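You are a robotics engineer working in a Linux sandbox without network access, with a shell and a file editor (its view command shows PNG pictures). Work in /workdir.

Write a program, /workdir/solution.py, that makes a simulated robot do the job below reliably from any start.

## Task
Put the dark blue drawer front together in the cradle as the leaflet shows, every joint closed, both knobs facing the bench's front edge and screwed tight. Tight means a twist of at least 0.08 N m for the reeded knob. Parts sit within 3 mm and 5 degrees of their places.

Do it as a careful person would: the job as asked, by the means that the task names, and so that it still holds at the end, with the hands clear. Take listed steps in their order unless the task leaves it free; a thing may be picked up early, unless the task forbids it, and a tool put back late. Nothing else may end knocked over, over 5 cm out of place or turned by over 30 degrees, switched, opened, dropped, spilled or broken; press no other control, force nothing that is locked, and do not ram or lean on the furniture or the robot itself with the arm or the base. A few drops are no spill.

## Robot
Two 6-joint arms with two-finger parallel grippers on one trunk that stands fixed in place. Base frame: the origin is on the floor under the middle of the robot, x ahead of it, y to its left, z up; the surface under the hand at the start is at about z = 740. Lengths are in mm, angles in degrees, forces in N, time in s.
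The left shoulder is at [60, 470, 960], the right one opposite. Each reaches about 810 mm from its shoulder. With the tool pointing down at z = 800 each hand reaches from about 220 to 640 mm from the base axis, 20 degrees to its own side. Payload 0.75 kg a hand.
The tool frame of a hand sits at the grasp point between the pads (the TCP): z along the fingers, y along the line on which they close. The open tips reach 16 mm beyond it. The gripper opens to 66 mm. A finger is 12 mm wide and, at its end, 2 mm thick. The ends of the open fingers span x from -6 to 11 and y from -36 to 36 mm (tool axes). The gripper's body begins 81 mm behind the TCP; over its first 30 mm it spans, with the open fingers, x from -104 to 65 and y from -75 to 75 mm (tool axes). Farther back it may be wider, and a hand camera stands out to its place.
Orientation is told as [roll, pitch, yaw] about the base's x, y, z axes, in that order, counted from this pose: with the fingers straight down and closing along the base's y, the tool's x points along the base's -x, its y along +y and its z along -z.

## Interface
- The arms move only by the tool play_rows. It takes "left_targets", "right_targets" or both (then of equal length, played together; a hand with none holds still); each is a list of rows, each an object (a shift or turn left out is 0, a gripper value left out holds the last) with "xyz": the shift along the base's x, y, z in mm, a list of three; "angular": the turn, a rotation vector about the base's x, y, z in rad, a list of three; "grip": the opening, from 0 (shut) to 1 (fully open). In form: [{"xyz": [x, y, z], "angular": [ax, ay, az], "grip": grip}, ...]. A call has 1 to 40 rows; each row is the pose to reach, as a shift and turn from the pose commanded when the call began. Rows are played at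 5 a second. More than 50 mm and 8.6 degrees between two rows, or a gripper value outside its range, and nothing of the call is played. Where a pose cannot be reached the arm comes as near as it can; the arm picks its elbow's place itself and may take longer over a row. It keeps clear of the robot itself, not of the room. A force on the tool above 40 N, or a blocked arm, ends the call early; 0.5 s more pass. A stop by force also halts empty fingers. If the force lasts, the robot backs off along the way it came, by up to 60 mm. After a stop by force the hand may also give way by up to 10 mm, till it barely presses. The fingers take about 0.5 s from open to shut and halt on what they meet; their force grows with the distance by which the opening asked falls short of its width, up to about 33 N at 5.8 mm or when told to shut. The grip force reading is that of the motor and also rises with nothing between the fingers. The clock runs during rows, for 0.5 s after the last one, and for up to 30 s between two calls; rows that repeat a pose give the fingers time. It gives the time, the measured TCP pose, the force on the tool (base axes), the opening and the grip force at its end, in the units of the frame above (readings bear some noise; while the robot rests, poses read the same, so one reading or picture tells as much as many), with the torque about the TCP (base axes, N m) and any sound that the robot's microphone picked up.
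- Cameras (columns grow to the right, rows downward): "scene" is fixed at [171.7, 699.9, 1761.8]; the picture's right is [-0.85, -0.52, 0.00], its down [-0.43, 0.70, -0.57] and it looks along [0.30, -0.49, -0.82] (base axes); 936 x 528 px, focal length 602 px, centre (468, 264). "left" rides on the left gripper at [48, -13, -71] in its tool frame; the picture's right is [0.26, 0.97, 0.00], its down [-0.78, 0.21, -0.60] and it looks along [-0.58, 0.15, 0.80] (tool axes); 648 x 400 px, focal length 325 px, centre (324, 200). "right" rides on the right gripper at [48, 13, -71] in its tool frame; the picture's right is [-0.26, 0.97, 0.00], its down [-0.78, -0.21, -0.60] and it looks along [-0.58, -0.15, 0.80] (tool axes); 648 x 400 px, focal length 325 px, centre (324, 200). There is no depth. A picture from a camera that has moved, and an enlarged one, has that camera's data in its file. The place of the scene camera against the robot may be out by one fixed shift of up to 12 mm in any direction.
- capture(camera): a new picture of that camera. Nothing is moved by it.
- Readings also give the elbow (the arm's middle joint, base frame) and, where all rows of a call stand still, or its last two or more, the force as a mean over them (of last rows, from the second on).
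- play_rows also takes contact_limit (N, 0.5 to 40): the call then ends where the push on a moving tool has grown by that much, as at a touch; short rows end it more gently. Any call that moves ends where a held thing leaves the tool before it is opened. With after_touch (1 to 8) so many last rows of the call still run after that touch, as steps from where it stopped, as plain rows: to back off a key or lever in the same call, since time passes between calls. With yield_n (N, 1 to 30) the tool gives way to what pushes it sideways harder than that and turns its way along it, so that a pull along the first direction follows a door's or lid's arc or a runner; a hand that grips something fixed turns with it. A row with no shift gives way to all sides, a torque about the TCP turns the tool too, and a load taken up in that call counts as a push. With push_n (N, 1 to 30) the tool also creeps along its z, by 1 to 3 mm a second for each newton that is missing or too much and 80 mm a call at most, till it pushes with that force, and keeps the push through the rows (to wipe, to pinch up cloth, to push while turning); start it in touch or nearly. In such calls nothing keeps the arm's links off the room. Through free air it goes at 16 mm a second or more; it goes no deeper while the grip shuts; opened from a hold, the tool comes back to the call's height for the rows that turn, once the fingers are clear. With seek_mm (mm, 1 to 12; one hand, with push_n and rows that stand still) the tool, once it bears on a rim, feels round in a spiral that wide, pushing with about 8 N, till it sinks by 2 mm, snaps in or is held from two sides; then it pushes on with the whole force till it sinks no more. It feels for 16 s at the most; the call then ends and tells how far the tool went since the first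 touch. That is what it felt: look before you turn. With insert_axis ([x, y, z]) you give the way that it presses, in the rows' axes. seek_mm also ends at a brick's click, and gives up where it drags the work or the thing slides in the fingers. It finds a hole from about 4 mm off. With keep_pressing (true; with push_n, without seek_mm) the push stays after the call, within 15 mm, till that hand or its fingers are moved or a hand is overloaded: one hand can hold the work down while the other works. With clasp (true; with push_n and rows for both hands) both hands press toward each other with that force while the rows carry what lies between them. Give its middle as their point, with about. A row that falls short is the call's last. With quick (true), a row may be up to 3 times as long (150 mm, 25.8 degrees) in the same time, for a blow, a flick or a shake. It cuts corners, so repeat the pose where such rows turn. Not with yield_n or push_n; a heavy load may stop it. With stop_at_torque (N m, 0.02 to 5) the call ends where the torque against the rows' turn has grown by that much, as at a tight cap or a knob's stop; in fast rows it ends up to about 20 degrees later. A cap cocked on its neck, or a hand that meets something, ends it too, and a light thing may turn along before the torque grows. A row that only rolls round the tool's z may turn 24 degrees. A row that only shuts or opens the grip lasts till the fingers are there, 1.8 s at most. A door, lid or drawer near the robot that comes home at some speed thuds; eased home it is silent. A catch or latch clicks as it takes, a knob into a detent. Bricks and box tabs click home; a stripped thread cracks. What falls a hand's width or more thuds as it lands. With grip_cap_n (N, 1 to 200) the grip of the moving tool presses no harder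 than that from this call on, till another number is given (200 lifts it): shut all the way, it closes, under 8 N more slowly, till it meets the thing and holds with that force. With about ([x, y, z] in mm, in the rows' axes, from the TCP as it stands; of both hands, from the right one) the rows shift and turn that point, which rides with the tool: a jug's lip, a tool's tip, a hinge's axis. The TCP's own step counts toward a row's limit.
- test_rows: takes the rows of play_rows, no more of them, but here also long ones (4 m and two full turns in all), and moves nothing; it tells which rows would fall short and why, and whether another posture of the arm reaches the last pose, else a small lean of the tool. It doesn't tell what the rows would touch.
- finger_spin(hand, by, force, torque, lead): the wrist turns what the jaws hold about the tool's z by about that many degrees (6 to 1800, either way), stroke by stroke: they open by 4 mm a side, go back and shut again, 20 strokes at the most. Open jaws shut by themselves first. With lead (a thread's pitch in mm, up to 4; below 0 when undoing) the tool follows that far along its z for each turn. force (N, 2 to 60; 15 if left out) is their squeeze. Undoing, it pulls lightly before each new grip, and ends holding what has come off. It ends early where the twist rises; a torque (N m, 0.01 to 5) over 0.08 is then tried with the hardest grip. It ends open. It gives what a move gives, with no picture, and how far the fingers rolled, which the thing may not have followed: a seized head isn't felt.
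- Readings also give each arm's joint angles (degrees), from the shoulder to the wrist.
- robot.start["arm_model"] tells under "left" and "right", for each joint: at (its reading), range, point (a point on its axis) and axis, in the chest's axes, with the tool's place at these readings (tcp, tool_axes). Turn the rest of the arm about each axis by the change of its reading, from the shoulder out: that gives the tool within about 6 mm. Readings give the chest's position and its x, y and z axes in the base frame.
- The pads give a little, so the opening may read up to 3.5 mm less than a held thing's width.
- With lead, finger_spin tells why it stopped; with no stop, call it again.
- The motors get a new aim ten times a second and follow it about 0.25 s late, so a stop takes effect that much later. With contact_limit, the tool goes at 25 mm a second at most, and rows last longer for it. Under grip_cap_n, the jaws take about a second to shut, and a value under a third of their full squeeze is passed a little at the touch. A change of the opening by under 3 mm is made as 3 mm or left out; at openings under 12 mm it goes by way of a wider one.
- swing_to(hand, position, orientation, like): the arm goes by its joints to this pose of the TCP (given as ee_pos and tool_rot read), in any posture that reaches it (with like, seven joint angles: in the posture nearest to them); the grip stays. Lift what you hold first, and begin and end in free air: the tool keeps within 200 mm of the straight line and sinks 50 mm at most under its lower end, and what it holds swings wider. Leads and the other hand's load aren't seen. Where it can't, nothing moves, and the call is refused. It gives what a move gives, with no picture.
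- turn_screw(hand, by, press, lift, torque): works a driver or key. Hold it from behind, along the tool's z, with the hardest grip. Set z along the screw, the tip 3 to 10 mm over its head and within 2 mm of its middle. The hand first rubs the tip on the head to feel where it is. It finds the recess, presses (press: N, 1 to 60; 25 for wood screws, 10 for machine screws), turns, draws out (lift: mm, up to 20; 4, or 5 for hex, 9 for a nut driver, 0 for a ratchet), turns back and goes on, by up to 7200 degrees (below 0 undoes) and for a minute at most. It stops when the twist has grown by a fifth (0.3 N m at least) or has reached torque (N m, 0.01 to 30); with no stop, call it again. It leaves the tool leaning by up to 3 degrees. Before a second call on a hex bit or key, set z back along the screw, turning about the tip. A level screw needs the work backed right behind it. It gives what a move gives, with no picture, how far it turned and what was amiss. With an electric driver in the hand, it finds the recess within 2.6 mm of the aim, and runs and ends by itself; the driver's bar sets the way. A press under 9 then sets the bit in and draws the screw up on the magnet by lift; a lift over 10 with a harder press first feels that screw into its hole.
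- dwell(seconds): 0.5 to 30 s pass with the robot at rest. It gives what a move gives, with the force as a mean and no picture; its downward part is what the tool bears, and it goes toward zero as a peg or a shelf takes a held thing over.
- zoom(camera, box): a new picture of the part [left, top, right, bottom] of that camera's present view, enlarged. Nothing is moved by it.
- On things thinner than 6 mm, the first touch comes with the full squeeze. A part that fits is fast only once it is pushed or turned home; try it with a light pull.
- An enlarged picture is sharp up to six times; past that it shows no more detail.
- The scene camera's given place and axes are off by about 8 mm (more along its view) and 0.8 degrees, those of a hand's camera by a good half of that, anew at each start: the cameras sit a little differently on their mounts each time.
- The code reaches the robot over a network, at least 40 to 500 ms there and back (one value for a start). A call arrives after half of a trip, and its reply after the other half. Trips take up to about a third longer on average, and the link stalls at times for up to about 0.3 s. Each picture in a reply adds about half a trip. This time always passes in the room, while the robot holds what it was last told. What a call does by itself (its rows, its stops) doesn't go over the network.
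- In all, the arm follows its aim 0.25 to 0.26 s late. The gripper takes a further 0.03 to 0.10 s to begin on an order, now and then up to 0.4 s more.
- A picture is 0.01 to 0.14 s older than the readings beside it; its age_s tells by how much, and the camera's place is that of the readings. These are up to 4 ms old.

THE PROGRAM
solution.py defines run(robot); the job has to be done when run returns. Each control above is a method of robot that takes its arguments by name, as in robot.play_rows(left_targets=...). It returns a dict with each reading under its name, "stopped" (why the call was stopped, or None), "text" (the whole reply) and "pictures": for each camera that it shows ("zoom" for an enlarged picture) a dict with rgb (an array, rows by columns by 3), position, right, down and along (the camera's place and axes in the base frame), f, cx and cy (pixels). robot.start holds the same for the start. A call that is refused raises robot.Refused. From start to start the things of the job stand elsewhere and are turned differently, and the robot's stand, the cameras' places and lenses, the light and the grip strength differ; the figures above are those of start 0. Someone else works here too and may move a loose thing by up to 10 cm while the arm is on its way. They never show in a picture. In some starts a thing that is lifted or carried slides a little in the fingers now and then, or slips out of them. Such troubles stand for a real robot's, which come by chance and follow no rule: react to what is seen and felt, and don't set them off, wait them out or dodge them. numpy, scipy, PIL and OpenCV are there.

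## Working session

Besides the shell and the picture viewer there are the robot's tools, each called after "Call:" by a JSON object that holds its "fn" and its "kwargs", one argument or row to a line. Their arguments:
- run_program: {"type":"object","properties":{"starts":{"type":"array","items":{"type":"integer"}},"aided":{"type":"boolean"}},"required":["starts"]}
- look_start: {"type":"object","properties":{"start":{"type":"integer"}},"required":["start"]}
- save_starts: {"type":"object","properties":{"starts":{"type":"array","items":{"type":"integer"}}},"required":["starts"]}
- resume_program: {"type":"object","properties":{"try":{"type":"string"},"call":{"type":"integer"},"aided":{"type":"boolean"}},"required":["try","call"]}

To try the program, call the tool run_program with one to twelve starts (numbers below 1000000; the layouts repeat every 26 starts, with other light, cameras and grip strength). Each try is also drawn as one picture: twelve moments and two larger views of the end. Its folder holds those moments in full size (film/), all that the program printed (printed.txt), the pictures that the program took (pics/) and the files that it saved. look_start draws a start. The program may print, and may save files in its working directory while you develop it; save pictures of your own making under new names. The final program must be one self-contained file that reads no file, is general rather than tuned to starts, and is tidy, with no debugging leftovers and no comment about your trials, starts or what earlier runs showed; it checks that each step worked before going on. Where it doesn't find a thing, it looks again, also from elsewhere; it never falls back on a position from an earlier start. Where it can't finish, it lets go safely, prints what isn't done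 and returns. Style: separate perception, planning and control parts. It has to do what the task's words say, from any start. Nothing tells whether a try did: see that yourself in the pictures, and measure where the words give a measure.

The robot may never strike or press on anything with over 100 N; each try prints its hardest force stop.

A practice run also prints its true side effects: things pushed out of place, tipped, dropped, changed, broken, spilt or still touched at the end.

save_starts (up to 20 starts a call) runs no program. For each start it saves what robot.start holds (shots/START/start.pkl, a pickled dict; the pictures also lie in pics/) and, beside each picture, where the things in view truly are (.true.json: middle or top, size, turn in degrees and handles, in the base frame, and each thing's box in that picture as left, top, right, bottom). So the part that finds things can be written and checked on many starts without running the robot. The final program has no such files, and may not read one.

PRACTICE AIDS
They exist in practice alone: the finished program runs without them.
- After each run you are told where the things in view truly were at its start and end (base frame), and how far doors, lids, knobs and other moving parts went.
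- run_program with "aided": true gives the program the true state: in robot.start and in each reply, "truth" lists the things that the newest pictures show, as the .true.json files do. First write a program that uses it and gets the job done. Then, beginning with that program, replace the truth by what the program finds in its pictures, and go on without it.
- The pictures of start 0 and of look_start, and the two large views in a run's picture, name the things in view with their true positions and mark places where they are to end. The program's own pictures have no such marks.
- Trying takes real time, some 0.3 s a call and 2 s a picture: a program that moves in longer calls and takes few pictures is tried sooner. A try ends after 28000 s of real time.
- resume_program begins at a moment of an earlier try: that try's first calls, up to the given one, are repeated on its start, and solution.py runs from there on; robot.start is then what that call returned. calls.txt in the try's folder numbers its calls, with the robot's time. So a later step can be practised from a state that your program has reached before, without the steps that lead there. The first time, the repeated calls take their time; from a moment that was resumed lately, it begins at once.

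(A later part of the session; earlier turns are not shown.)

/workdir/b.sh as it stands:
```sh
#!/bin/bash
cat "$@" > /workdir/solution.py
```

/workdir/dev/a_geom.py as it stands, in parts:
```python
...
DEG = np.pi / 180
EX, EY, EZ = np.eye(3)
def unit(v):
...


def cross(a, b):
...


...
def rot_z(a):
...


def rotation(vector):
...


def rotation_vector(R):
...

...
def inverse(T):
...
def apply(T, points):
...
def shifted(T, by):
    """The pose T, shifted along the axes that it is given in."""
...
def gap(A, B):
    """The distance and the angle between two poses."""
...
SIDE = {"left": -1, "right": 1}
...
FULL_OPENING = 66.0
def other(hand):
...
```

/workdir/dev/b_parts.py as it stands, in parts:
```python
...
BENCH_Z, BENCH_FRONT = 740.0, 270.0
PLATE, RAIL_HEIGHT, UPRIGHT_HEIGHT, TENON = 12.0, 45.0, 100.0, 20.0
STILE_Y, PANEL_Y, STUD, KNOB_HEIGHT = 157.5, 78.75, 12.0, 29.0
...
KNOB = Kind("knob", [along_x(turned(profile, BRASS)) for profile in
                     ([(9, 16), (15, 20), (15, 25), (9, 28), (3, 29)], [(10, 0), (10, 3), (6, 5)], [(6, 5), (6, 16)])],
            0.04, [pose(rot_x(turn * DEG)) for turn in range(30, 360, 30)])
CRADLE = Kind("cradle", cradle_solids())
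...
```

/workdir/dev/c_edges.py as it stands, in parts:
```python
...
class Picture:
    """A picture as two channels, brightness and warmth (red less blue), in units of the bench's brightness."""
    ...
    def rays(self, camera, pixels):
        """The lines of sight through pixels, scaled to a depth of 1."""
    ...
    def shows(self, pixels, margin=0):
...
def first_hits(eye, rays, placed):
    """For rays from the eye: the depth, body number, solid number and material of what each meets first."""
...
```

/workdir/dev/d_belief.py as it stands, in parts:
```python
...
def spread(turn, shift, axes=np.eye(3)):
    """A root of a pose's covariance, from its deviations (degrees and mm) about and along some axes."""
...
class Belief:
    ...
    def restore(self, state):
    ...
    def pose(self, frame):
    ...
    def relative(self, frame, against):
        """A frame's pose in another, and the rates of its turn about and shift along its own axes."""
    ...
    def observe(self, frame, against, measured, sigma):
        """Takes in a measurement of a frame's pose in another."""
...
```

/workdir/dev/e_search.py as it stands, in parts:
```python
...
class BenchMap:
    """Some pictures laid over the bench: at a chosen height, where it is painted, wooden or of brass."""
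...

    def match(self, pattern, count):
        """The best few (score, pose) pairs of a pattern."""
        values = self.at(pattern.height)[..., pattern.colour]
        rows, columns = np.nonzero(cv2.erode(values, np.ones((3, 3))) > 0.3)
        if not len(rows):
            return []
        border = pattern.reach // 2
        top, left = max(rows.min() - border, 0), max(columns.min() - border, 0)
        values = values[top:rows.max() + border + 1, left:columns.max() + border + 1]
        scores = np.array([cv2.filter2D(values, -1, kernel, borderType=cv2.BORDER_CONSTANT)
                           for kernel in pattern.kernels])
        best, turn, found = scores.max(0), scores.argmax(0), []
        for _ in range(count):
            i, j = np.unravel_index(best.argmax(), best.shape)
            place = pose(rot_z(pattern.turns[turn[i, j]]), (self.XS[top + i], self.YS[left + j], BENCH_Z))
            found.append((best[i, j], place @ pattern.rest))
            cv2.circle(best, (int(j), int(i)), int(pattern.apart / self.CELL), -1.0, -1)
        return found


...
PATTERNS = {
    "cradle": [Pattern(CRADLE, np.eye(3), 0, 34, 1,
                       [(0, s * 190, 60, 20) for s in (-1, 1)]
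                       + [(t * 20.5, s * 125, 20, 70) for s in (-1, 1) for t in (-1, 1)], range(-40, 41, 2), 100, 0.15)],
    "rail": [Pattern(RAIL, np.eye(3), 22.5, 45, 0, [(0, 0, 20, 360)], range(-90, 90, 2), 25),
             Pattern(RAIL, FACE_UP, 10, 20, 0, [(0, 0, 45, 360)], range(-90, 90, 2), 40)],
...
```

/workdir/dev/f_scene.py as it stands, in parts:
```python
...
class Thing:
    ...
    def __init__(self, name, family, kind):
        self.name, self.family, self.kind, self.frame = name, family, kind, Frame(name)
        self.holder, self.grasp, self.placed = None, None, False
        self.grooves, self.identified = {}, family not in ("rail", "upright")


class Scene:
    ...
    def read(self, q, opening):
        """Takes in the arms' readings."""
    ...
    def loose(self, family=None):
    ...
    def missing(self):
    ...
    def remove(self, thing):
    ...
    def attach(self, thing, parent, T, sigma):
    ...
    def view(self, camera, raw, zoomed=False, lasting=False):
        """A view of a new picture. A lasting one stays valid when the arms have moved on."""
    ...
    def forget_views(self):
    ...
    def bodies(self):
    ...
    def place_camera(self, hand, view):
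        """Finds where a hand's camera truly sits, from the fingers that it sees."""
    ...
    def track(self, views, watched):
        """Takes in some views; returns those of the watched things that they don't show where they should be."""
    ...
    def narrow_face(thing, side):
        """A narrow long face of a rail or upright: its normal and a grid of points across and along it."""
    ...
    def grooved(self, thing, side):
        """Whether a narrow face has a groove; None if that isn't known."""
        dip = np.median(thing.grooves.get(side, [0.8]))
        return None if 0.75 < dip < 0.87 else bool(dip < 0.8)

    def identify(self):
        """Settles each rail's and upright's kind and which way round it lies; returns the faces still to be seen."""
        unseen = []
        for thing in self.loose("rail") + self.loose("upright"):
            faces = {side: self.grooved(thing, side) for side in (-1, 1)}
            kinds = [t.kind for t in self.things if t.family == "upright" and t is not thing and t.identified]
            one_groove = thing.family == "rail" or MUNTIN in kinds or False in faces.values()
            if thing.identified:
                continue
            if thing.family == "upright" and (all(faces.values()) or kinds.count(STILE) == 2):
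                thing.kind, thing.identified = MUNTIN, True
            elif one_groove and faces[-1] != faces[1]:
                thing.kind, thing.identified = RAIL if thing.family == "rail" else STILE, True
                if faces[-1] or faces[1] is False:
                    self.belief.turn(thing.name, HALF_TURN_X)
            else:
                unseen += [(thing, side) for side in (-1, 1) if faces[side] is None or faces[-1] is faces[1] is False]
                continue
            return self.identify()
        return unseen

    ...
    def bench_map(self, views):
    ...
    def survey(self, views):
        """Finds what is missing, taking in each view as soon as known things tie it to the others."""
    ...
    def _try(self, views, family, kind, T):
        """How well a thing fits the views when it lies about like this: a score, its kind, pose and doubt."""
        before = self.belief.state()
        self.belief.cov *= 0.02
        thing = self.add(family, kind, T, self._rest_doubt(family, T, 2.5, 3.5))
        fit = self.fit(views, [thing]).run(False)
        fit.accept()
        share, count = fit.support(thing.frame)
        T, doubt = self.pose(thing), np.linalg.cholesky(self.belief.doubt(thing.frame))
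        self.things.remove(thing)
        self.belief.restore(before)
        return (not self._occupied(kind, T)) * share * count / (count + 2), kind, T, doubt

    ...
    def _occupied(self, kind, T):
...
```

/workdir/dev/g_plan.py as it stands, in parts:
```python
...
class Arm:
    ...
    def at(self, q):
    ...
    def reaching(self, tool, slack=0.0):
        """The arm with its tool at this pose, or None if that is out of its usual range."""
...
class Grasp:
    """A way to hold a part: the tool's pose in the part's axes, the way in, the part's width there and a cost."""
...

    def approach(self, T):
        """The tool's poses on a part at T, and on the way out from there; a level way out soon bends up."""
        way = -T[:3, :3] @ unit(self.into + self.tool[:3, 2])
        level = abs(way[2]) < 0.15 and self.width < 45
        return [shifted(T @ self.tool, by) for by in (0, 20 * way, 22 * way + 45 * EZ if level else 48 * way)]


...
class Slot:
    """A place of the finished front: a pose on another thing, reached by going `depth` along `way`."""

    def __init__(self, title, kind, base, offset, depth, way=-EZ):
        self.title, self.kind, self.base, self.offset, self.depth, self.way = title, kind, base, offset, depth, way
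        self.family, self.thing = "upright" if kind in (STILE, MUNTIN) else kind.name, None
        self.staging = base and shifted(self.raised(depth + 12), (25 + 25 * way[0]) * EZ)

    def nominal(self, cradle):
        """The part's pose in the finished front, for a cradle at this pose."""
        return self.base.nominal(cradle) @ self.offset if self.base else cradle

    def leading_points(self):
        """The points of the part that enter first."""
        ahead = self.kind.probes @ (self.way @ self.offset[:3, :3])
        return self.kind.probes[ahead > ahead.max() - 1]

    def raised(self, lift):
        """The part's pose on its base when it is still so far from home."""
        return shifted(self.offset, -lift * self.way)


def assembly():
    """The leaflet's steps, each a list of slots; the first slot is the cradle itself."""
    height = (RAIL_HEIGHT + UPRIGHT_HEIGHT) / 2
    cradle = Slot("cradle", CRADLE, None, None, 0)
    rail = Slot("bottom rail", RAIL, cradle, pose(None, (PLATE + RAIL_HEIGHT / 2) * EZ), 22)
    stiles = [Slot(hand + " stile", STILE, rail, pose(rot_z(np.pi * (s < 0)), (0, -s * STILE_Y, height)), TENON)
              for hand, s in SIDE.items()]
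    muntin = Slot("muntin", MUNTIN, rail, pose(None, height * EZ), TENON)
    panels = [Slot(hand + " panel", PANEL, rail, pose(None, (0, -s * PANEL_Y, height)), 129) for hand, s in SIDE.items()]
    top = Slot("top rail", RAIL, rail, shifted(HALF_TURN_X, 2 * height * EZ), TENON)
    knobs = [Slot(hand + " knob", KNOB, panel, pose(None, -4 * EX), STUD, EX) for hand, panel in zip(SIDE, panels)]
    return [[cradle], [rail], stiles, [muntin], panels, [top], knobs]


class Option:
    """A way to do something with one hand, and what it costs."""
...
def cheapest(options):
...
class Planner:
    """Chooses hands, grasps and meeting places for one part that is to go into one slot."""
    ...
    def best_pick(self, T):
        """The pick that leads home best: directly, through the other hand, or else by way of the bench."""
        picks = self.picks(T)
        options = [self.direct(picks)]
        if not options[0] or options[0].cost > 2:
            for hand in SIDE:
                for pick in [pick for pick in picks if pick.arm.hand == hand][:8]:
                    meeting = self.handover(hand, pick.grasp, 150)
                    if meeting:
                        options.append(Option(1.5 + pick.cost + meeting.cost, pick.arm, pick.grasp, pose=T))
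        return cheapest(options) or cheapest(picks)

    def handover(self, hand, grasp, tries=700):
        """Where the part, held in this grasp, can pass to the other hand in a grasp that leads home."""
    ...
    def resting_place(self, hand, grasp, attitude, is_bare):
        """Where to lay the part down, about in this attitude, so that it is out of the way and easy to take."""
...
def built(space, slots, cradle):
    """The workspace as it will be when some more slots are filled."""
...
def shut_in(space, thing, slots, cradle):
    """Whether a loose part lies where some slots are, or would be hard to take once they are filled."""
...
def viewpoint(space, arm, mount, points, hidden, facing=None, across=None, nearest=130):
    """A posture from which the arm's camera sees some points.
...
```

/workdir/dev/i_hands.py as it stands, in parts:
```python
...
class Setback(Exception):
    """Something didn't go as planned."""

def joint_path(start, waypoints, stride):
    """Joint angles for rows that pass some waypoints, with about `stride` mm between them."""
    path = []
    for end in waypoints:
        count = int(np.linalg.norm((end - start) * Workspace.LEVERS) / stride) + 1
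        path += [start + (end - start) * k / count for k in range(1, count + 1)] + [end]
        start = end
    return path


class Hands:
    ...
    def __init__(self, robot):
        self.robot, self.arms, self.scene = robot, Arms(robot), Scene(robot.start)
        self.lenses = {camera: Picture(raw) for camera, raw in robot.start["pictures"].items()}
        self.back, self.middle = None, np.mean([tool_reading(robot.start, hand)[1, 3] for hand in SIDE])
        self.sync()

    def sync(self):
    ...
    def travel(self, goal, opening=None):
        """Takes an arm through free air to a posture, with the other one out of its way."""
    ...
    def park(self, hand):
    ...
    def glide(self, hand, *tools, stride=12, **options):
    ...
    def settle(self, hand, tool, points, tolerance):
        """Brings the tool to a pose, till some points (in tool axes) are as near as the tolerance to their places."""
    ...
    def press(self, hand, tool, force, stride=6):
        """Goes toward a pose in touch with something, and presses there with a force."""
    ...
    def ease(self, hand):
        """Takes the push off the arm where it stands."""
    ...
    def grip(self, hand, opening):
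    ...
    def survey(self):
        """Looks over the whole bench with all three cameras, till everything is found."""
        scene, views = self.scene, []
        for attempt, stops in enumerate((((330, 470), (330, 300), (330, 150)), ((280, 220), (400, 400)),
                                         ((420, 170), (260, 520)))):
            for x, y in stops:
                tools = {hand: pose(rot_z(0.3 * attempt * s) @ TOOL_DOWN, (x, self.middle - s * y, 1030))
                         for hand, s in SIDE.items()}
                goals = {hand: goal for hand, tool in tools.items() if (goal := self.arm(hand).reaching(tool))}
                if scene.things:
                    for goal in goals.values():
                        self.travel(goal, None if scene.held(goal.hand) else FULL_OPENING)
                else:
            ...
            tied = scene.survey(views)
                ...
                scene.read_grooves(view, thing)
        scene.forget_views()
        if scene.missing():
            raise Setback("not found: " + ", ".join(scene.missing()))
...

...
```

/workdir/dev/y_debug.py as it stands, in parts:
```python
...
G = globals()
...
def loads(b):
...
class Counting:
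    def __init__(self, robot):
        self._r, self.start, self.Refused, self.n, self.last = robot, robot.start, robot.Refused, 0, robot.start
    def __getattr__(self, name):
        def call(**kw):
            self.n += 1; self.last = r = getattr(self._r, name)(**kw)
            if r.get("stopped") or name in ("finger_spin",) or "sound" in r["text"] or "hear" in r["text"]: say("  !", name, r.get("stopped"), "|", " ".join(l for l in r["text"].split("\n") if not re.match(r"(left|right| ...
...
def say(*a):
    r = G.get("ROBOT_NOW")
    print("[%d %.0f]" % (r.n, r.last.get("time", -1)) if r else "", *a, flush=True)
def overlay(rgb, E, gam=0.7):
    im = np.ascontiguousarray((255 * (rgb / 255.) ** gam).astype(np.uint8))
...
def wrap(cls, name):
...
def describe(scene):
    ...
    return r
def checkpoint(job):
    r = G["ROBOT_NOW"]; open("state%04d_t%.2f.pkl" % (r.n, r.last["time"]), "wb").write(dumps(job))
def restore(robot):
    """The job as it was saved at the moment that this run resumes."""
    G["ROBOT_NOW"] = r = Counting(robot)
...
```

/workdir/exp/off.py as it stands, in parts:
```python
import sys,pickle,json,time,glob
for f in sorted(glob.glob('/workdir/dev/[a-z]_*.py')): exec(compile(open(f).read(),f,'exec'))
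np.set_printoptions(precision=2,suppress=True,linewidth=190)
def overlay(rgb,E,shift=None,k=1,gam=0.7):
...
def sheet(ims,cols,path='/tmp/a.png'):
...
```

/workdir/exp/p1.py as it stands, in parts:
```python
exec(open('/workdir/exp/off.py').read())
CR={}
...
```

View /tmp/a.png

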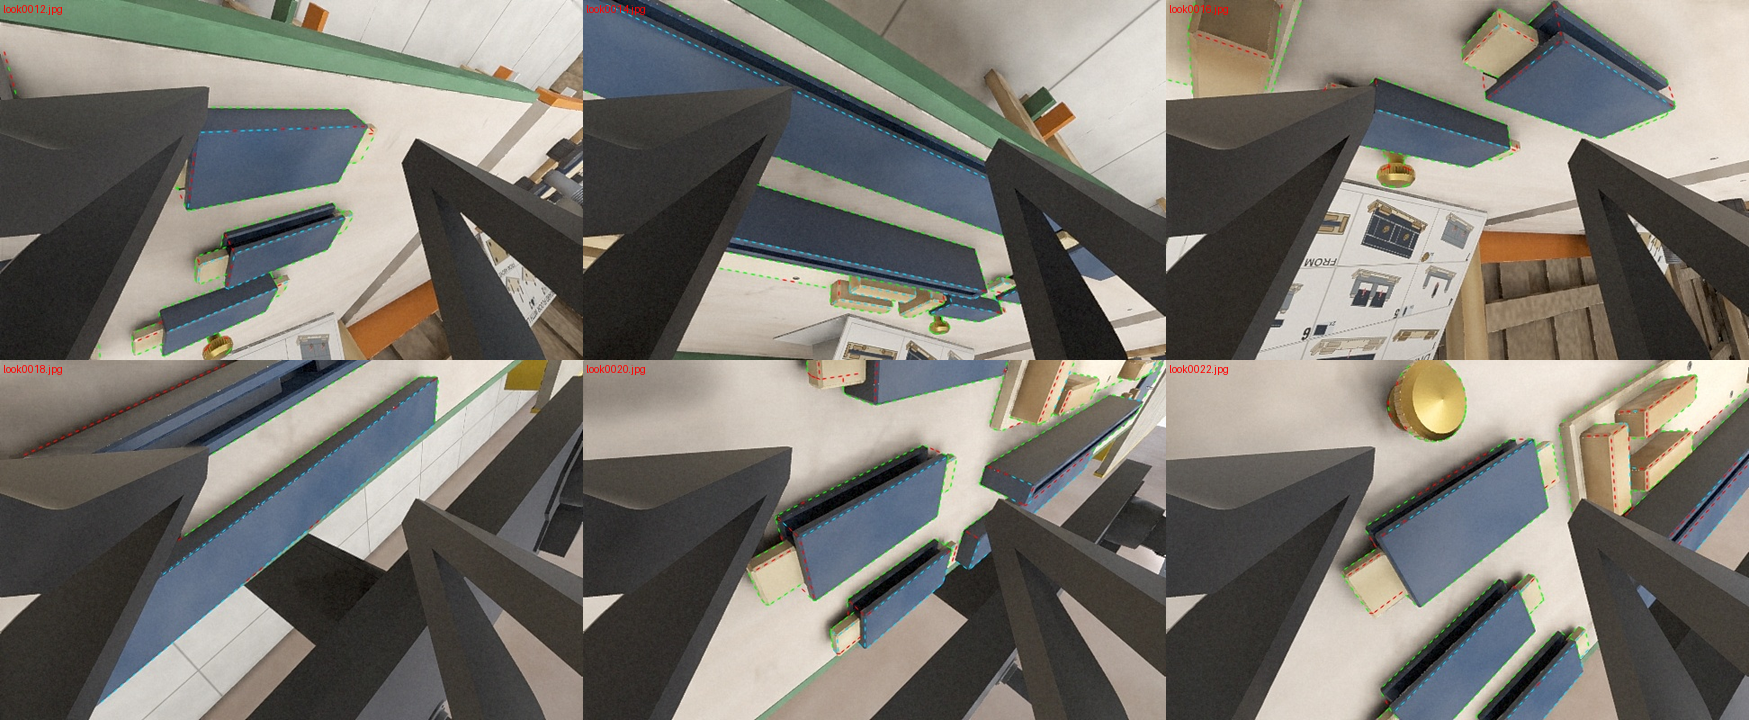

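```bash
cd /workdir && python3 - <<'E'
s=open('exp/off.py').read()
s=s.replace("np.set_printoptions(precision=2","np.set_printoptions(precision=2").replace("def overlay(","def overlay_k(")
s+='''
def load(path):
    """scene, views, extra of a stashed look or survey"""
    S,V,X=loads(open(path,'rb').read()); d=os.path.dirname(path)
    base=int(open(d+'/base.txt').read()) if os.path.exists(d+'/base.txt') else 0
    for v in V:
        f=glob.glob(d+'/pics/%03d_*.png'%(v.picture.call-base)) or glob.glob(d+'/pics/%03d_*.png'%(v.picture.call))
        if len(f)>1: f=[x for x in f if v.camera.name.split()[0] in os.path.basename(x)]
        rgb=cv2.imread(f[0])[...,::-1]; p=Picture(dict(v.picture.info,rgb=rgb),v.picture.balance); p.rgb=rgb; p.info=v.picture.info; p.call=v.picture.call; v.picture=p
    return S,V,X
'''
open('exp/off.py','w').write(s)
s=open('dev/y_debug.py').read()
s=s.replace('''    print("[%d %.0f]" % (r.n, r.last.get("time", -1)) if r else "", *a, flush=True)''','''    if not r: return print(*a)
    with open("log.txt", "a") as f: print("[%d %.0f]" % (r.n, r.time), *a, file=f)''')
s=s.replace("self.n += 1; self.last = r = getattr(self._r, name)(**kw)","self.n += 1; self.last = r = getattr(self._r, name)(**kw); self.time = r.get('time', self.time)")
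s=s.replace("robot.Refused, 0, robot.start","robot.Refused, 0, robot.start; self.time = robot.start['time']")
s=s.replace('''def checkpoint(job):
    r = G["ROBOT_NOW"];''','''def checkpoint(job):
    r = G["ROBOT_NOW"]
    if "time" not in r.last: r.dwell(seconds=0.5)
    say("checkpoint");''')
open('dev/y_debug.py','w').write(s)
E
cat > exp/t4.py <<'E'
exec(open('/workdir/exp/off.py').read())
def rg(self, view, thing):
        T, camera = self.pose(thing), self.belief.pose(view.camera)
        placed = [(self.belief.pose(frame), shape) for frame, shape in self.bodies() + view.bodies]
        for side in (-1, 1):
            normal, points = self.narrow_face(thing, side)
            pixels, depth = view.picture.pixels(camera, apply(T, points))
            lips = pixels[[0, -1]].reshape(-1, 2)
            met = first_hits(camera[:3, 3], view.picture.rays(camera, lips), placed)[0]
            shown = ((np.abs(met - depth[[0, -1]].ravel()) < 2) & view.picture.shows(lips, 2)).reshape(2, -1).all(0)
            sight = apply(inverse(T), camera[:3, 3]) - points[8]
            shown &= (np.abs(sight[:, 0]) < 1.6 * sight @ normal) & (np.linalg.norm(pixels[0] - pixels[-1], axis=1) > 11)
            if shown.sum() >= 4:
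                profile = view.picture.read(pixels[:, shown])[..., 0].mean(1)
                dip = min(profile[k] / min(profile[:k].max(), profile[k + 1:].max()) for k in range(4, 13))
                print(thing.family[:2],T[:2,3].round(),(T[:3,:3]@normal).round(),'%.2f'%dip,' '.join('%d'%x for x in 300*profile))
for r in ('009_start0','009_start4'):
  for f in sorted(glob.glob(f'runs/{r}/look*.pkl'))[:6]:
    S,V,X=load(f); S.track(V,[]); print(f)
    for t in S.things:
        if t.family in('rail','upright'): rg(S,V[0],t)
E
python3 exp/t4.py
```

```text
Traceback (most recent call last):
  File "/workdir/exp/t4.py", line 19, in <module>
    S,V,X=load(f); S.track(V,[]); print(f)
          ~~~~^^^
  File "<string>", line 41, in load
IndexError: list index out of range
```

```bash
cd /workdir && ls runs/009_start0/pics | grep png | tr '\n' ' '; head -14 runs/009_start0/calls.txt | tr '\n' ';'
```

```text
000_left.png 000_right.png 000_scene.png 002_scene.png 003_left.png 004_right.png 006_left.png 007_right.png 010_left.png 011_right.png 014_left.png 016_left.png 019_left.png 022_left.png 024_left.png 027_left.png 030_left.png 033_left.png 036_left.png 1 5.0 s play_rows;2 5.0 s capture;3 5.2 s capture;4 5.4 s capture;5 8.2 s play_rows;6 8.3 s capture;7 8.5 s capture;8 11.5 s play_rows;9 11.6 s capture;10 11.7 s capture;11 21.0 s play_rows;12 21.1 s capture;13 25.2 s play_rows;14 25.4 s capture;
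```

```bash
cd /workdir && python3 - <<'E'
s=open('exp/off.py').read()
i=s.index("    base=int("); j=s.index("        rgb=cv2.imread")
s=s[:i]+'''    calls=[int(l.split()[0]) for l in open(d+'/calls.txt') if 'capture' in l or 'zoom' in l]
    files=dict(zip(calls[::-1],sorted(glob.glob(d+'/pics/*.png'))[::-1]))
    for v in V:
        f=[files[v.picture.call]]
'''+s[j:]
open('exp/off.py','w').write(s)
E
python3 exp/t4.py; df -h /workdir | tail -1
```

```text
runs/009_start0/look0012.pkl
up [408. 425.] [-1. -0. -0.] 0.10 66 65 41 12 6 11 20 22 22 22 36 75 92 71 50 50 91
up [493. 388.] [-1. -0. -0.] 0.83 61 61 61 61 61 60 60 59 58 57 57 55 51 49 48 45 73
runs/009_start0/look0014.pkl
up [493. 387.] [-1. -0. -0.] 0.81 77 71 70 70 69 68 67 66 65 65 64 63 62 61 61 78 122
runs/009_start0/look0016.pkl
up [494. 386.] [-1. -0. -0.] 0.86 58 57 56 57 56 56 56 55 55 54 53 52 50 47 45 41 63
runs/009_start0/look0018.pkl
ra [308. 103.] [1. 0. 0.] 0.77 75 70 67 66 66 66 66 64 63 62 61 60 58 55 52 57 83
runs/009_start0/look0020.pkl
up [410. 423.] [1. 0. 0.] 0.18 69 61 62 44 10 7 8 7 8 8 8 21 40 41 37 33 34
up [318. 384.] [1. 0. 0.] 0.15 68 61 61 47 16 6 7 8 7 6 6 11 30 40 39 36 42
runs/009_start0/look0022.pkl
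up [417. 421.] [1. 0. 0.] 0.08 69 53 53 49 15 3 3 4 5 5 6 13 33 40 37 32 31
up [325. 383.] [1. 0. 0.] 0.08 67 59 60 44 11 3 4 4 4 4 5 10 31 41 40 39 40
runs/009_start4/look0012.pkl
ra [557. -75.] [-0.  0.  1.] 0.21 99 102 103 84 45 39 36 23 21 23 25 29 70 92 99 104 102
runs/009_start4/look0014.pkl
up [339. 283.] [-1. -0. -0.] 0.86 57 56 57 57 56 56 55 55 55 53 52 51 49 47 45 43 68
up [451. 266.] [-1.  0. -0.] 0.06 68 66 48 15 4 5 11 17 18 18 33 73 94 77 54 51 89
runs/009_start4/look0016.pkl
up [522. 232.] [-1.  0. -0.] 0.87 59 59 59 60 61 61 60 60 59 57 57 55 53 51 48 49 77
runs/009_start4/look0018.pkl
ra [355. -47.] [-1. -0. -0.] 0.10 66 67 50 12 6 8 10 13 15 17 29 73 86 73 51 47 81
runs/009_start4/look0020.pkl
ra [355. -47.] [1. 0. 0.] 0.73 87 69 63 62 61 60 58 57 57 56 54 53 52 50 49 51 72
up [339. 283.] [ 1. -0.  0.] 0.07 67 56 54 34 9 3 3 4 6 6 7 18 46 54 42 33 39
up [451. 265.] [ 1. -0.  0.] 0.36 67 55 53 47 23 16 14 14 15 13 14 25 36 38 35 33 35
runs/009_start4/look0022.pkl
ra [355. -47.] [1. 0. 0.] 0.61 63 53 49 49 47 46 46 45 45 44 43 40 38 37 36 39 63
up [339. 283.] [ 1. -0.  0.] 0.08 62 53 50 33 11 4 4 5 6 6 9 21 38 42 37 35 57
up [451. 265.] [ 1. -0.  0.] 0.15 63 54 49 38 19 8 6 7 8 8 11 20 30 33 31 30 43
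/dev/vda        252G  1.9G   80G   3% /
```

```bash
cd /workdir && python3 - <<'E'
s=open('dev/f_scene.py').read()
s=s.replace("min(profile[:k].max(), profile[k + 1:].max())","min(profile[1:k].max(), profile[k + 1:-1].max())")
s=s.replace('''get(side, [0.8]))
        return None if 0.75 < dip < 0.87 else bool(dip < 0.8)''','''get(side, [0.6]))
        return None if 0.5 < dip < 0.7 else bool(dip < 0.6)''')
open('dev/f_scene.py','w').write(s)
E
cat > exp/t5.py <<'E'
exec(open('/workdir/exp/off.py').read())
S,V,X=load(sys.argv[1]); tied=S.survey(V); print(describe(S),S.missing())
if S.cradle: S.remove(S.cradle)
M=S.bench_map(tied); im=((M.at(774.)+1)*127).astype(np.uint8)[...,[2,1,0]]
for sc,T in M.match(PATTERNS['cradle'][0],3):
    r=S._try(tied,'cradle',CRADLE,T); print(round(float(sc),2),T[:2,3],T[1,0],r[0],r[2][:2,3])
sheet([cv2.resize(im,None,fx=1.24,fy=1.24)]+[V[k].picture.rgb for k in (5,6)],3)
E
python3 exp/t5.py runs/009_start12/survey0010.pkl
```

```text
ra7[323 -27 750] pa10[ 537 -322  757] kn15[ 583 -423  740] ra17[395  28 763] pa20[528 -21 753] mu27[488 321 750] mu30[556 324 750] mu37[324 309 751] kn44[495 447 740] ['cradle']
0.58 [477.  -9.] 0.0 0.0 [478.42 -10.64]
0.22 [477. 243.] 0.0 0.0 [478.57 239.99]
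0.2 [ 477. -261.] 0.0 0.0 [ 478.93 -261.1 ]
```

View /tmp/a.png

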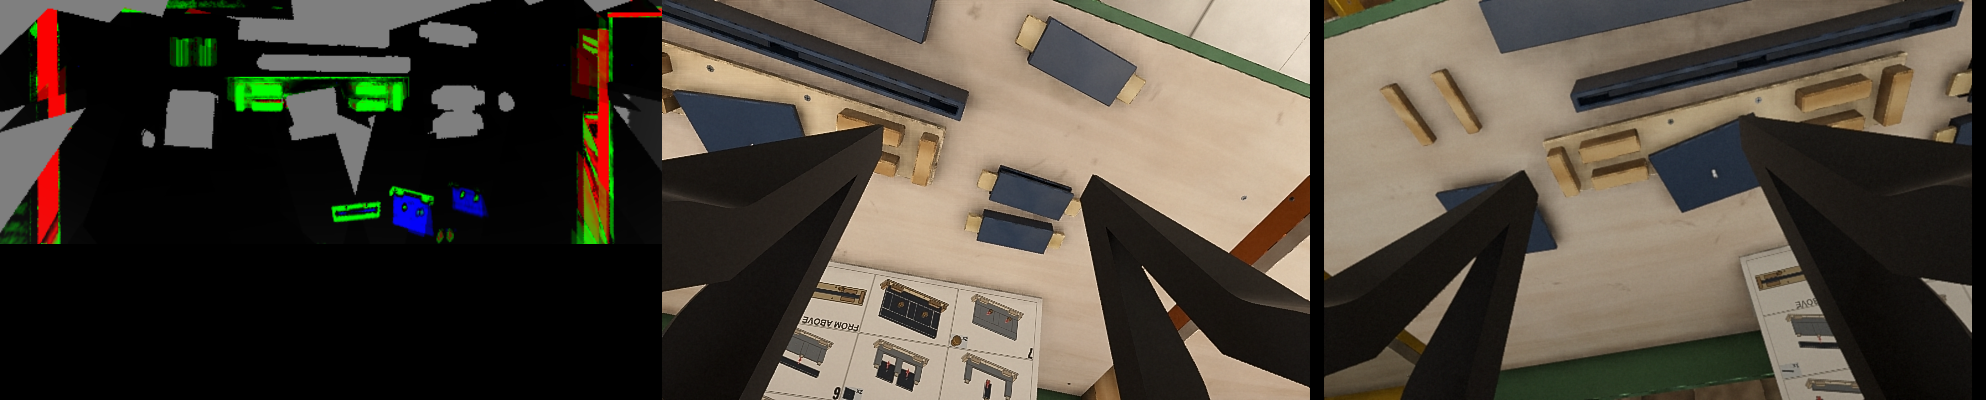

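```bash
cd /workdir && python3 - <<'E'
s=open('dev/f_scene.py').read()
s=s.replace("        return (not self._occupied(kind, T)) * share","        return (kind is CRADLE or not self._occupied(kind, T)) * share")
s=s.replace('''    # Views
''','''    def hold(self, hand, thing, grasp):
        """Notes that a hand has shut on a thing, which squares it and centres it between the pads."""
        T = self.belief.relative(thing.frame, self.tools[hand])[0]
        closing, spot = T[:3, :3] @ grasp.tool[:3, 1], apply(T, grasp.tool[:3, 3])
        if thing.kind is KNOB or grasp.width < 6:
            closing, spot = unit(EY - T[1, 0] * T[:3, 0]), apply(T, grasp.tool[0, 3] * EX)
        square = rotation(cross(closing, EY))
        T = pose(square @ T[:3, :3], square @ (T[:3, 3] - spot) + spot * (1, 0, 1))
        thing.holder, thing.grasp, thing.placed = hand, grasp, False
        self.attach(thing, self.tools[hand], T, spread((1.2, 1.5, 1.2), (1.5, 0.8, 1.5), T[:3, :3].T))

    def let_go(self, thing, base=None):
        """Notes that a thing now rests on the bench, or on another thing of the front."""
        parent = base.frame if base else None
        T = self.belief.relative(thing.frame, parent)[0]
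        thing.holder, thing.grasp, thing.placed = None, None, bool(base)
        self.attach(thing, parent, T, spread(1, 1.2))

    # Views
''')
open('dev/f_scene.py','w').write(s)
s=open('dev/g_plan.py').read()
s=s.replace('''    def __init__(self, title, kind, base, offset, depth, way=-EZ):
        self.title, self.kind, self.base, self.offset, self.depth, self.way = title, kind, base, offset, depth, way
''','''    def __init__(self, title, kind, base, offset, entries, way=-EZ):
        self.title, self.kind, self.base, self.offset, self.way = title, kind, base, offset, way
        self.entries, self.depth = entries, entries[0]
''').replace("self.raised(depth + 12), (25","self.raised(self.depth + 12), (25")
s=s.replace('''"""A place of the finished front: a pose on another thing, reached by going `depth` along `way`."""''','''"""A place of the finished front: a pose on another slot's part, reached by going along `way`.

    Its entries are the distances from home at which the part goes into something.
    """''')
s=s.replace("CRADLE, None, None, 0)","CRADLE, None, None, [0])").replace("* EZ), 22)","* EZ), [22])").replace(", TENON)",", [TENON])").replace(", 129) for hand, s in SIDE.items()]",", [129, 109])\n              for hand, s in SIDE.items()]").replace("STUD, EX)","[STUD], EX)")
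s=s.replace('''    def approach(self, T):''','''    def measured(self, hold):
        """The same grasp with the part where it truly sits in the hand."""
        return Grasp(inverse(hold), self.into, self.width, self.cost)

    def approach(self, T):''')
open('dev/g_plan.py','w').write(s)
E
cat > dev/j_skills.py <<'E'


# ======================================================================================
# Control: taking, passing on and fitting parts
# ======================================================================================


class Fitter(Hands):
    """The skills of the job. Each checks its outcome and raises a Setback if that is wrong."""

    PADS = np.array([(0, 0, 12), (0, 0, -12), (0, 12, 0)], float)

    def look(self, cameras, thing, focus=None):
        """Measures where a thing is, from the cameras named; those but the first are enlarged to the focus."""
        views = [self.view(camera, focus if k else None) for k, camera in enumerate(cameras)]
        return not self.scene.track(views, [thing])

    def find(self, cameras, thing, focus=None):
        if not self.look(cameras, thing, focus):
            raise Lost(thing)

    def grasp_of(self, thing):
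        return thing.grasp.measured(self.scene.belief.values[thing.name])

    def close_on(self, hand, thing, grasp, cameras):
        """From the end of the grasp's way in: goes in by sight and shuts the fingers."""
        scene = self.scene
        self.find(cameras, thing)
        self.glide(hand, grasp.approach(scene.pose(thing))[1])
        self.find(cameras, thing)
        tool = grasp.approach(scene.pose(thing))[0]
        self.glide(hand, tool, stride=7)
        self.settle(hand, tool, self.PADS, 1.3)
        self.grip(hand, 0)
        if not grasp.width - 4.2 < scene.opening[hand] < grasp.width + 2.5:
            self.open_and_leave(hand, grasp, scene.pose(thing))
            raise Lost(thing)

    def open_and_leave(self, hand, grasp, T):
        self.grip(hand, grasp.opening)
        tools = grasp.approach(T)
        start = self.scene.tool(hand)
        self.glide(hand, *(shifted(start, tool[:3, 3] - tools[0][:3, 3]) for tool in tools[1:]), stride=8)

    def pick(self, thing, option):
        hand, grasp = option.arm.hand, option.grasp
        self.travel(option.arm, grasp.opening)
        self.close_on(hand, thing, grasp, [hand])
        self.scene.hold(hand, thing, grasp)
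        self.sync()
        self.glide(hand, shifted(self.scene.tool(hand), 45 * EZ), stride=9)
        self.find([hand], thing)

    def pass_on(self, thing, meeting):
        """Hands a part to the other hand."""
        scene, giver, taker, grasp = self.scene, thing.holder, other(thing.holder), meeting.grasp
        self.travel(meeting.arm)
        self.find([giver], thing)
        goal = self.arm(taker).reaching(grasp.approach(scene.pose(thing))[2], 6 * DEG)
        if not goal:
            raise Setback("the other hand can't reach the part")
        self.travel(goal, grasp.opening)
        self.close_on(taker, thing, grasp, [taker, giver])
        given, T = self.grasp_of(thing), scene.pose(thing)
        scene.hold(taker, thing, grasp)
        self.open_and_leave(giver, given, T)
        self.find([taker, giver], thing)

    def lay_down(self, thing, option):
        scene, hand = self.scene, thing.holder
        self.travel(self.arm(hand).reaching(shifted(option.pose @ option.grasp.tool, 45 * EZ), 6 * DEG))
        for height in (8, 0):
            self.find([hand], thing)
            self.glide(hand, shifted(option.pose @ self.grasp_of(thing).tool, (height - 1) * EZ), stride=8, free=height > 0)
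        self.ease(hand)
        grasp = self.grasp_of(thing)
        scene.let_go(thing)
        self.open_and_leave(hand, grasp, scene.pose(thing))
        self.find([hand], thing)

    # Fitting a part into its slot

    def aim(self, thing, slot, turn, lift):
        """The tool's pose with the held part so far from home."""
        return self.scene.pose(slot.base.thing) @ slot.raised(lift) @ turn @ self.grasp_of(thing).tool

    def offsets(self, thing, slot, turn):
        """How far the part's leading points are from home: along the way in, and aside from it."""
        T, points = inverse(self.scene.pose(slot.base.thing)) @ self.scene.pose(thing) @ inverse(turn), slot.leading_points()
        ways = apply(T, points) - apply(slot.offset, points)
        lifts = -ways @ slot.way
        return lifts, np.linalg.norm(ways + lifts[:, None] * slot.way, axis=1), gap(T, slot.offset)[1]

    def joint_points(self, slot, lift):
        """Points that show the part's leading end and what it goes into."""
        base = self.scene.pose(slot.base.thing)
        return np.vstack([apply(base @ slot.raised(lift + more), slot.leading_points()) for more in (0, 10)])

    def watch(self, thing, slot, turn):
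        """Puts the free hand's camera where it sees the joint; returns the cameras to look with."""
        hand = thing.holder
        arm, points = self.arm(hand), self.joint_points(slot, slot.depth + 6)
        home = self.scene.pose(slot.base.thing) @ slot.offset @ turn
        tools = [self.aim(thing, slot, turn, lift) for lift in (0, slot.depth / 2, slot.depth)]
        tools += self.grasp_of(thing).approach(home)[1:]
        if slot.kind is KNOB:
            tools += [tools[0] @ pose(rot_z(roll * DEG)) for roll in range(45, 360, 45)]
        avoid = [there for tool in tools if (there := arm.reaching(tool, np.pi))]
        sight = unit(points.mean(0) - self.scene.belief.pose(self.scene.camera(hand))[:3, 3])
        goal = self.viewpoint(other(hand), points, avoid, across=sight)
        if not goal:
            self.park(other(hand))
            return [hand, "scene"]
        self.travel(goal, FULL_OPENING)
        return [hand, other(hand)]

    def line_up(self, thing, slot, turn, entry, cameras):
        """Brings the part's leading end, by sight, just short of an entry."""
        hand, lift = thing.holder, entry + 4
        for attempt in range(7):
            self.find(cameras, thing, self.joint_points(slot, entry))
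            lifts, aside, angle = self.offsets(thing, slot, turn)
            if aside.max() < 0.9 + 0.15 * attempt and angle < (0.9 + 0.15 * attempt) * DEG and lifts.max() < lift + 3:
                return
            points = apply(self.scene.belief.values[thing.name] @ inverse(turn), slot.leading_points())
            self.settle(hand, self.aim(thing, slot, turn, lift), points, 0.8)
        raise Setback(f"the {slot.title} can't be lined up")

    def push_in(self, thing, slot, turn, until):
        """Pushes the part on till it is so far from home; False if it sticks before."""
        hand, force = thing.holder, 0.0
        way = self.scene.pose(slot.base.thing)[:3, :3] @ slot.way
        lift = self.offsets(thing, slot, turn)[0].mean()
        while True:
            target = max(lift - (9 if min(abs(lift - entry) for entry in slot.entries) < 7 else 15), until)
            self.press(hand, self.aim(thing, slot, turn, target), (force + 6 * (target == 0)) * way)
            before, lift = lift, self.offsets(thing, slot, turn)[0].mean()
            if lift < until + (2.5 if until else 0.8):
                return True
            if before - lift < 2:
                force += 5
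                if force > (5 if min(abs(lift - entry) for entry in slot.entries) < 3 else 15):
                    return lift < until + 2.5

    def insert(self, thing, slot, put):
        """Takes a held part to its slot and pushes it home."""
        hand, turn = thing.holder, put.turn
        self.travel(put.arm)
        self.find([hand], thing)
        self.glide(hand, self.aim(thing, slot, turn, slot.depth + 12))
        cameras = self.watch(thing, slot, turn)
        for entry, until in zip(slot.entries, [entry + 5 for entry in slot.entries[1:]] + [0]):
            for attempt in itertools.count():
                self.line_up(thing, slot, turn, entry, cameras)
                if self.push_in(thing, slot, turn, until):
                    break
                self.find(cameras, thing, self.joint_points(slot, entry))
                self.glide(hand, self.aim(thing, slot, turn, entry + 6), stride=8)
                if attempt == 3:
                    raise Setback(f"the {slot.title} won't go in")
        self.ease(hand)
        grasp = self.grasp_of(thing)
        self.scene.let_go(thing, slot.base.thing)
        self.open_and_leave(hand, grasp, self.scene.pose(thing))
        self.scene.belief.turn(thing.name, inverse(turn))
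        self.find(cameras, thing)
        lifts, aside, angle = self.offsets(thing, slot, np.eye(4))
        if lifts.max() > 1.5 or aside.max() > 2.5 or angle > 2 * DEG:
            raise Setback(f"the {slot.title} isn't home")
        self.scene.belief.observe(thing.frame, slot.base.thing.frame, slot.offset, spread(0.3, 0.5))
        slot.thing = thing
E
python3 - <<'E'
s=open('/workdir/dev/i_hands.py').read()
s=s.replace('''def joint_path(''','''class Lost(Setback):
    """A part isn't where it was taken to be."""

    def __init__(self, thing):
        super().__init__(f"a {thing.family} isn't where it should be")
        self.thing = thing


def joint_path(''')
open('/workdir/dev/i_hands.py','w').write(s)
E
cat > dev/k_job.py <<'E'


# ======================================================================================
# Control: the job
# ======================================================================================


class Job(Fitter):
    """Follows the leaflet's steps."""

    def __init__(self, robot):
        super().__init__(robot)
        self.steps = assembly()
        self.slots = [slot for step in self.steps[1:] for slot in step]

    def begin(self):
        for hand in SIDE:
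            self.scene.place_camera(hand, self.scene.view(hand, self.robot.start["pictures"][hand]))
        self.survey()
        self.steps[0][0].thing = self.scene.cradle
        self.identify()

    def planner(self, thing, slot=None):
        return Planner(self.space(), thing, slot, slot and self.scene.pose(slot.base.thing))

    def choose(self, slots):
        """The slot and the part that are easiest to do next, and how to take that part."""
        options = []
        for slot in slots:
            parts = [thing for thing in self.scene.loose() if thing.kind is slot.kind]
            for thing in parts:
                option = self.planner(thing, slot).best_pick(self.scene.pose(thing))
                if option:
                    options.append(Option(option.cost, option.arm, option.grasp, slot=slot, thing=thing))
        if not options:
            raise Setback(f"no part for the {slots[0].title} can be taken")
        return cheapest(options)

    def move_aside(self, thing, slot=None):
        """Lays a held part down where it is out of the way, and can be taken for a slot."""
        scene, hand = self.scene, thing.holder
        space = built(self.space(), [s for s in self.slots if s.kind is not KNOB and s is not slot], scene.pose(scene.cradle))
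        planner = Planner(space, thing, slot, slot and scene.pose(slot.base.thing))
        option = planner.resting_place(hand, self.grasp_of(thing), thing.attitude, self.is_bare)
        if not option:
            raise Setback(f"there is no room to lay the {thing.family} down")
        self.lay_down(thing, option)

    def make_room(self, slots):
        """Moves the parts away that lie where these slots are or that they would shut in."""
        scene = self.scene
        for thing in scene.loose():
            needed_now = thing.kind is slots[0].kind
            if not needed_now and shut_in(self.space(), thing, slots, scene.pose(scene.cradle)):
                option = self.planner(thing).best_pick(scene.pose(thing))
                if not option:
                    raise Setback(f"a {thing.family} is in the way")
                self.pick(thing, option)
                self.move_aside(thing)

    def fill(self, slots):
        """Fills one of some slots, or at least brings a part nearer to it."""
        choice = self.choose(slots)
        thing, slot = choice.thing, choice.slot
        self.pick(thing, choice)
        for _ in range(2):
            planner = self.planner(thing, slot)
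            put = planner.put(thing.holder, self.grasp_of(thing), 4 * DEG)
            if put:
                return self.insert(thing, slot, put)
            meeting = planner.handover(thing.holder, self.grasp_of(thing))
            if not meeting:
                break
            self.pass_on(thing, meeting)
        self.move_aside(thing, slot)

    def advance(self):
        """Does the next piece of work; False when there is none left."""
        slots = next(filter(None, ([slot for slot in step if not slot.thing] for step in self.steps)), None)
        if slots:
            self.make_room(slots)
            self.fill(slots)
        return bool(slots)
E
python3 - <<'E'
s=open('/workdir/dev/f_scene.py').read()
s=s.replace('''        thing.holder, thing.grasp, thing.placed = hand, grasp, False
''','''        if not thing.holder:
            thing.attitude = self.pose(thing)[:3, :3]
        thing.holder, thing.grasp, thing.placed = hand, grasp, False
''').replace("self.holder, self.grasp, self.placed = None, None, False","self.holder, self.grasp, self.attitude, self.placed = None, None, None, False")
open('/workdir/dev/f_scene.py','w').write(s)
s=open('/workdir/dev/e_search.py').read()
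s=s.replace('''    def match(self''','''    def bare(self):
        """Where the bench was seen with nothing on it or near."""
        return cv2.erode((self.at(BENCH_Z + 10).max(-1) < -0.3).astype(np.uint8), np.ones((5, 5), np.uint8))

    def match(self''')
open('/workdir/dev/e_search.py','w').write(s)
s=open('/workdir/dev/i_hands.py').read()
s=s.replace('''        scene.forget_views()
''','''        self.bare = scene.bench_map(tied).bare()
        scene.forget_views()
''').replace('''    def identify(self):''','''    def is_bare(self, points):
        """Whether the bench under some points was seen to be empty."""
        cells = ((points[:, :2] - (BenchMap.XS[0], BenchMap.YS[0])) / BenchMap.CELL).astype(int)
        return bool((cells >= 0).all() and (cells < self.bare.shape).all() and self.bare[cells[:, 0], cells[:, 1]].all()
                    and points[:, 0].min() > BENCH_FRONT + 5)

    def identify(self):''').replace("        self.back, self.middle = None, np.mean(","        self.back = self.bare = None\n        self.middle = np.mean(")
open('/workdir/dev/i_hands.py','w').write(s)
s=open('/workdir/dev/g_plan.py').read()
s=s.replace("        return cheapest(options) or cheapest(picks)","        return cheapest(options) or cheapest(Option(pick.cost + 6, pick.arm, pick.grasp, pose=T) for pick in picks)")
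open('/workdir/dev/g_plan.py','w').write(s)
E
cat > dev/z_run.py <<'E'
def gd(g): return 'w%d at%s z%s x%s'%(g.width,g.tool[:3,3].round(),g.tool[:3,2].round(1),g.tool[:3,0].round(1))
@wrap(Fitter,"pick")
def _(old,self,thing,o):
    say("PICK",thing.name,o.arm.hand,gd(o.grasp),"cost %.1f"%o.cost,"q",(o.arm.q/DEG).round(),getattr(o,'slot',None) and o.slot.title); old(self,thing,o); say("  held",gd(self.grasp_of(thing)),"width",self.scene.opening[o.arm.hand])
@wrap(Fitter,"pass_on")
def _(old,self,thing,o):
    say("PASS",thing.name,gd(o.grasp),"cost %.1f"%o.cost,o.pose[:3,3]); old(self,thing,o); say("  held",gd(self.grasp_of(thing)),"width",self.scene.opening[thing.holder])
@wrap(Fitter,"lay_down")
def _(old,self,thing,o):
    say("LAY",thing.name,o.pose[:3,3],"cost %.1f"%o.cost); old(self,thing,o)
@wrap(Fitter,"insert")
def _(old,self,thing,slot,o):
    say("INSERT",slot.title,thing.holder,"cost %.1f"%o.cost,"q",(o.arm.q/DEG).round()); old(self,thing,slot,o)
@wrap(Fitter,"offsets")
def _(old,self,thing,slot,turn):
    r=old(self,thing,slot,turn); T=inverse(self.scene.pose(slot.base.thing))@self.scene.pose(thing)@inverse(turn)
    say("    lift %.1f..%.1f aside %.1f"%(r[0].min(),r[0].max(),r[1].max()),(T[:3,3]-slot.offset[:3,3]),"rot",rotation_vector(T[:3,:3]@slot.offset[:3,:3].T)/DEG,"F",np.array(self.arms.reply[thing.holder+"_ft_force"]).round() if thing.holder else ""); return r
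def run(robot):
    import traceback
    robot,job=restore(robot)
    try:
        if job is None:
            job=Job(robot); job.begin(); say(describe(job.scene))
        for k in range(STEPS):
            checkpoint(job)
            if not job.advance(): break
        checkpoint(job)
    except Exception:
        say(traceback.format_exc()[-900:]); print(traceback.format_exc().strip().split("\n")[-1])
STEPS=4
E
./b.sh dev/[a-z]_*.py; sed -i "s/sorted(glob.glob('\/workdir\/dev\/\[a-z\]_\*.py'))/sorted(glob.glob('\/workdir\/dev\/[a-y]_*.py'))/" exp/off.py
```

```text
(no output)
```

Call:
{"fn": "run_program", "kwargs": {
  "starts": [3,20]
}}

```text
start 3: the program ran to its end; ended at 86 s after 48 calls; force stops 0; side effects: front rail1 is still touched; picture: runs/010_start3/film.png
truly, at the start (base frame, mm): frame rail middle [417.0, 59.0, 762.0], turned -89.0 degrees; frame rail middle [340.0, 62.0, 750.0], turned -96.0 degrees; frame stile middle [311.0, 400.0, 750.0], turned -5.0 degrees; frame muntin middle [395.0, 405.0, 750.0], turned -2.0 degrees; frame stile middle [507.0, 419.0, 750.0], turned -24.0 degrees; infill panel middle [365.0, -213.0, 764.0], turned -90.0 degrees; infill panel middle [581.0, -137.0, 758.0], turned -123.0 degrees; reeded knob middle [509.0, 564.0, 754.0], turned -40.0 degrees; reeded knob middle [431.0, -416.0, 754.0], turned 140.0 degrees; leaflet middle [732.0, 324.0, 873.0], turned -80.0 degrees
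truly, at the end (base frame, mm): frame rail middle [472.0, 90.0, 802.0], turned -90.0 degrees; frame rail middle [340.0, 62.0, 750.0], turned -96.0 degrees; frame stile middle [311.0, 400.0, 750.0], turned -5.0 degrees; frame muntin middle [395.0, 405.0, 750.0], turned -2.0 degrees; frame stile middle [507.0, 419.0, 750.0], turned -24.0 degrees; infill panel middle [365.0, -213.0, 764.0], turned -90.0 degrees; infill panel middle [581.0, -137.0, 758.0], turned -123.0 degrees; reeded knob middle [509.0, 564.0, 754.0], turned -40.0 degrees; reeded knob middle [431.0, -416.0, 754.0], turned 140.0 degrees; leaflet middle [732.0, 324.0, 873.0], turned -80.0 degrees
<run_path>.Lost: a rail isn't where it should be

start 20: the program ran to its end; ended at 35 s after 19 calls; force stops 0; side effects: none; picture: runs/010_start20/film.png
truly, at the start (base frame, mm): frame rail middle [394.0, -3.0, 762.0], turned -91.0 degrees; frame rail middle [324.0, 2.0, 750.0], turned -94.0 degrees; frame stile middle [318.0, 274.0, 750.0], turned 3.0 degrees; frame muntin middle [416.0, 267.0, 750.0], turned 1.0 degrees; frame stile middle [507.0, 285.0, 750.0], turned 6.0 degrees; infill panel middle [365.0, -313.0, 764.0], turned -90.0 degrees; infill panel middle [462.0, -470.0, 750.0], turned -22.0 degrees; reeded knob middle [511.0, 437.0, 754.0], turned -14.0 degrees; reeded knob middle [587.0, -122.0, 754.0], turned 123.0 degrees; leaflet middle [653.0, 363.0, 873.0], turned -90.0 degrees
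truly, at the end (base frame, mm): frame rail middle [394.0, -3.0, 762.0], turned -91.0 degrees; frame rail middle [324.0, 2.0, 750.0], turned -94.0 degrees; frame stile middle [355.0, 343.0, 750.0], turned 1.0 degrees; frame muntin middle [416.0, 267.0, 750.0], turned 1.0 degrees; frame stile middle [507.0, 285.0, 750.0], turned 6.0 degrees; infill panel middle [365.0, -313.0, 764.0], turned -90.0 degrees; infill panel middle [462.0, -470.0, 750.0], turned -22.0 degrees; reeded knob middle [511.0, 437.0, 754.0], turned -14.0 degrees; reeded knob middle [587.0, -122.0, 754.0], turned 123.0 degrees; leaflet middle [653.0, 363.0, 873.0], turned -90.0 degrees
<run_path>.Setback: the groove of a upright can't be made out
```

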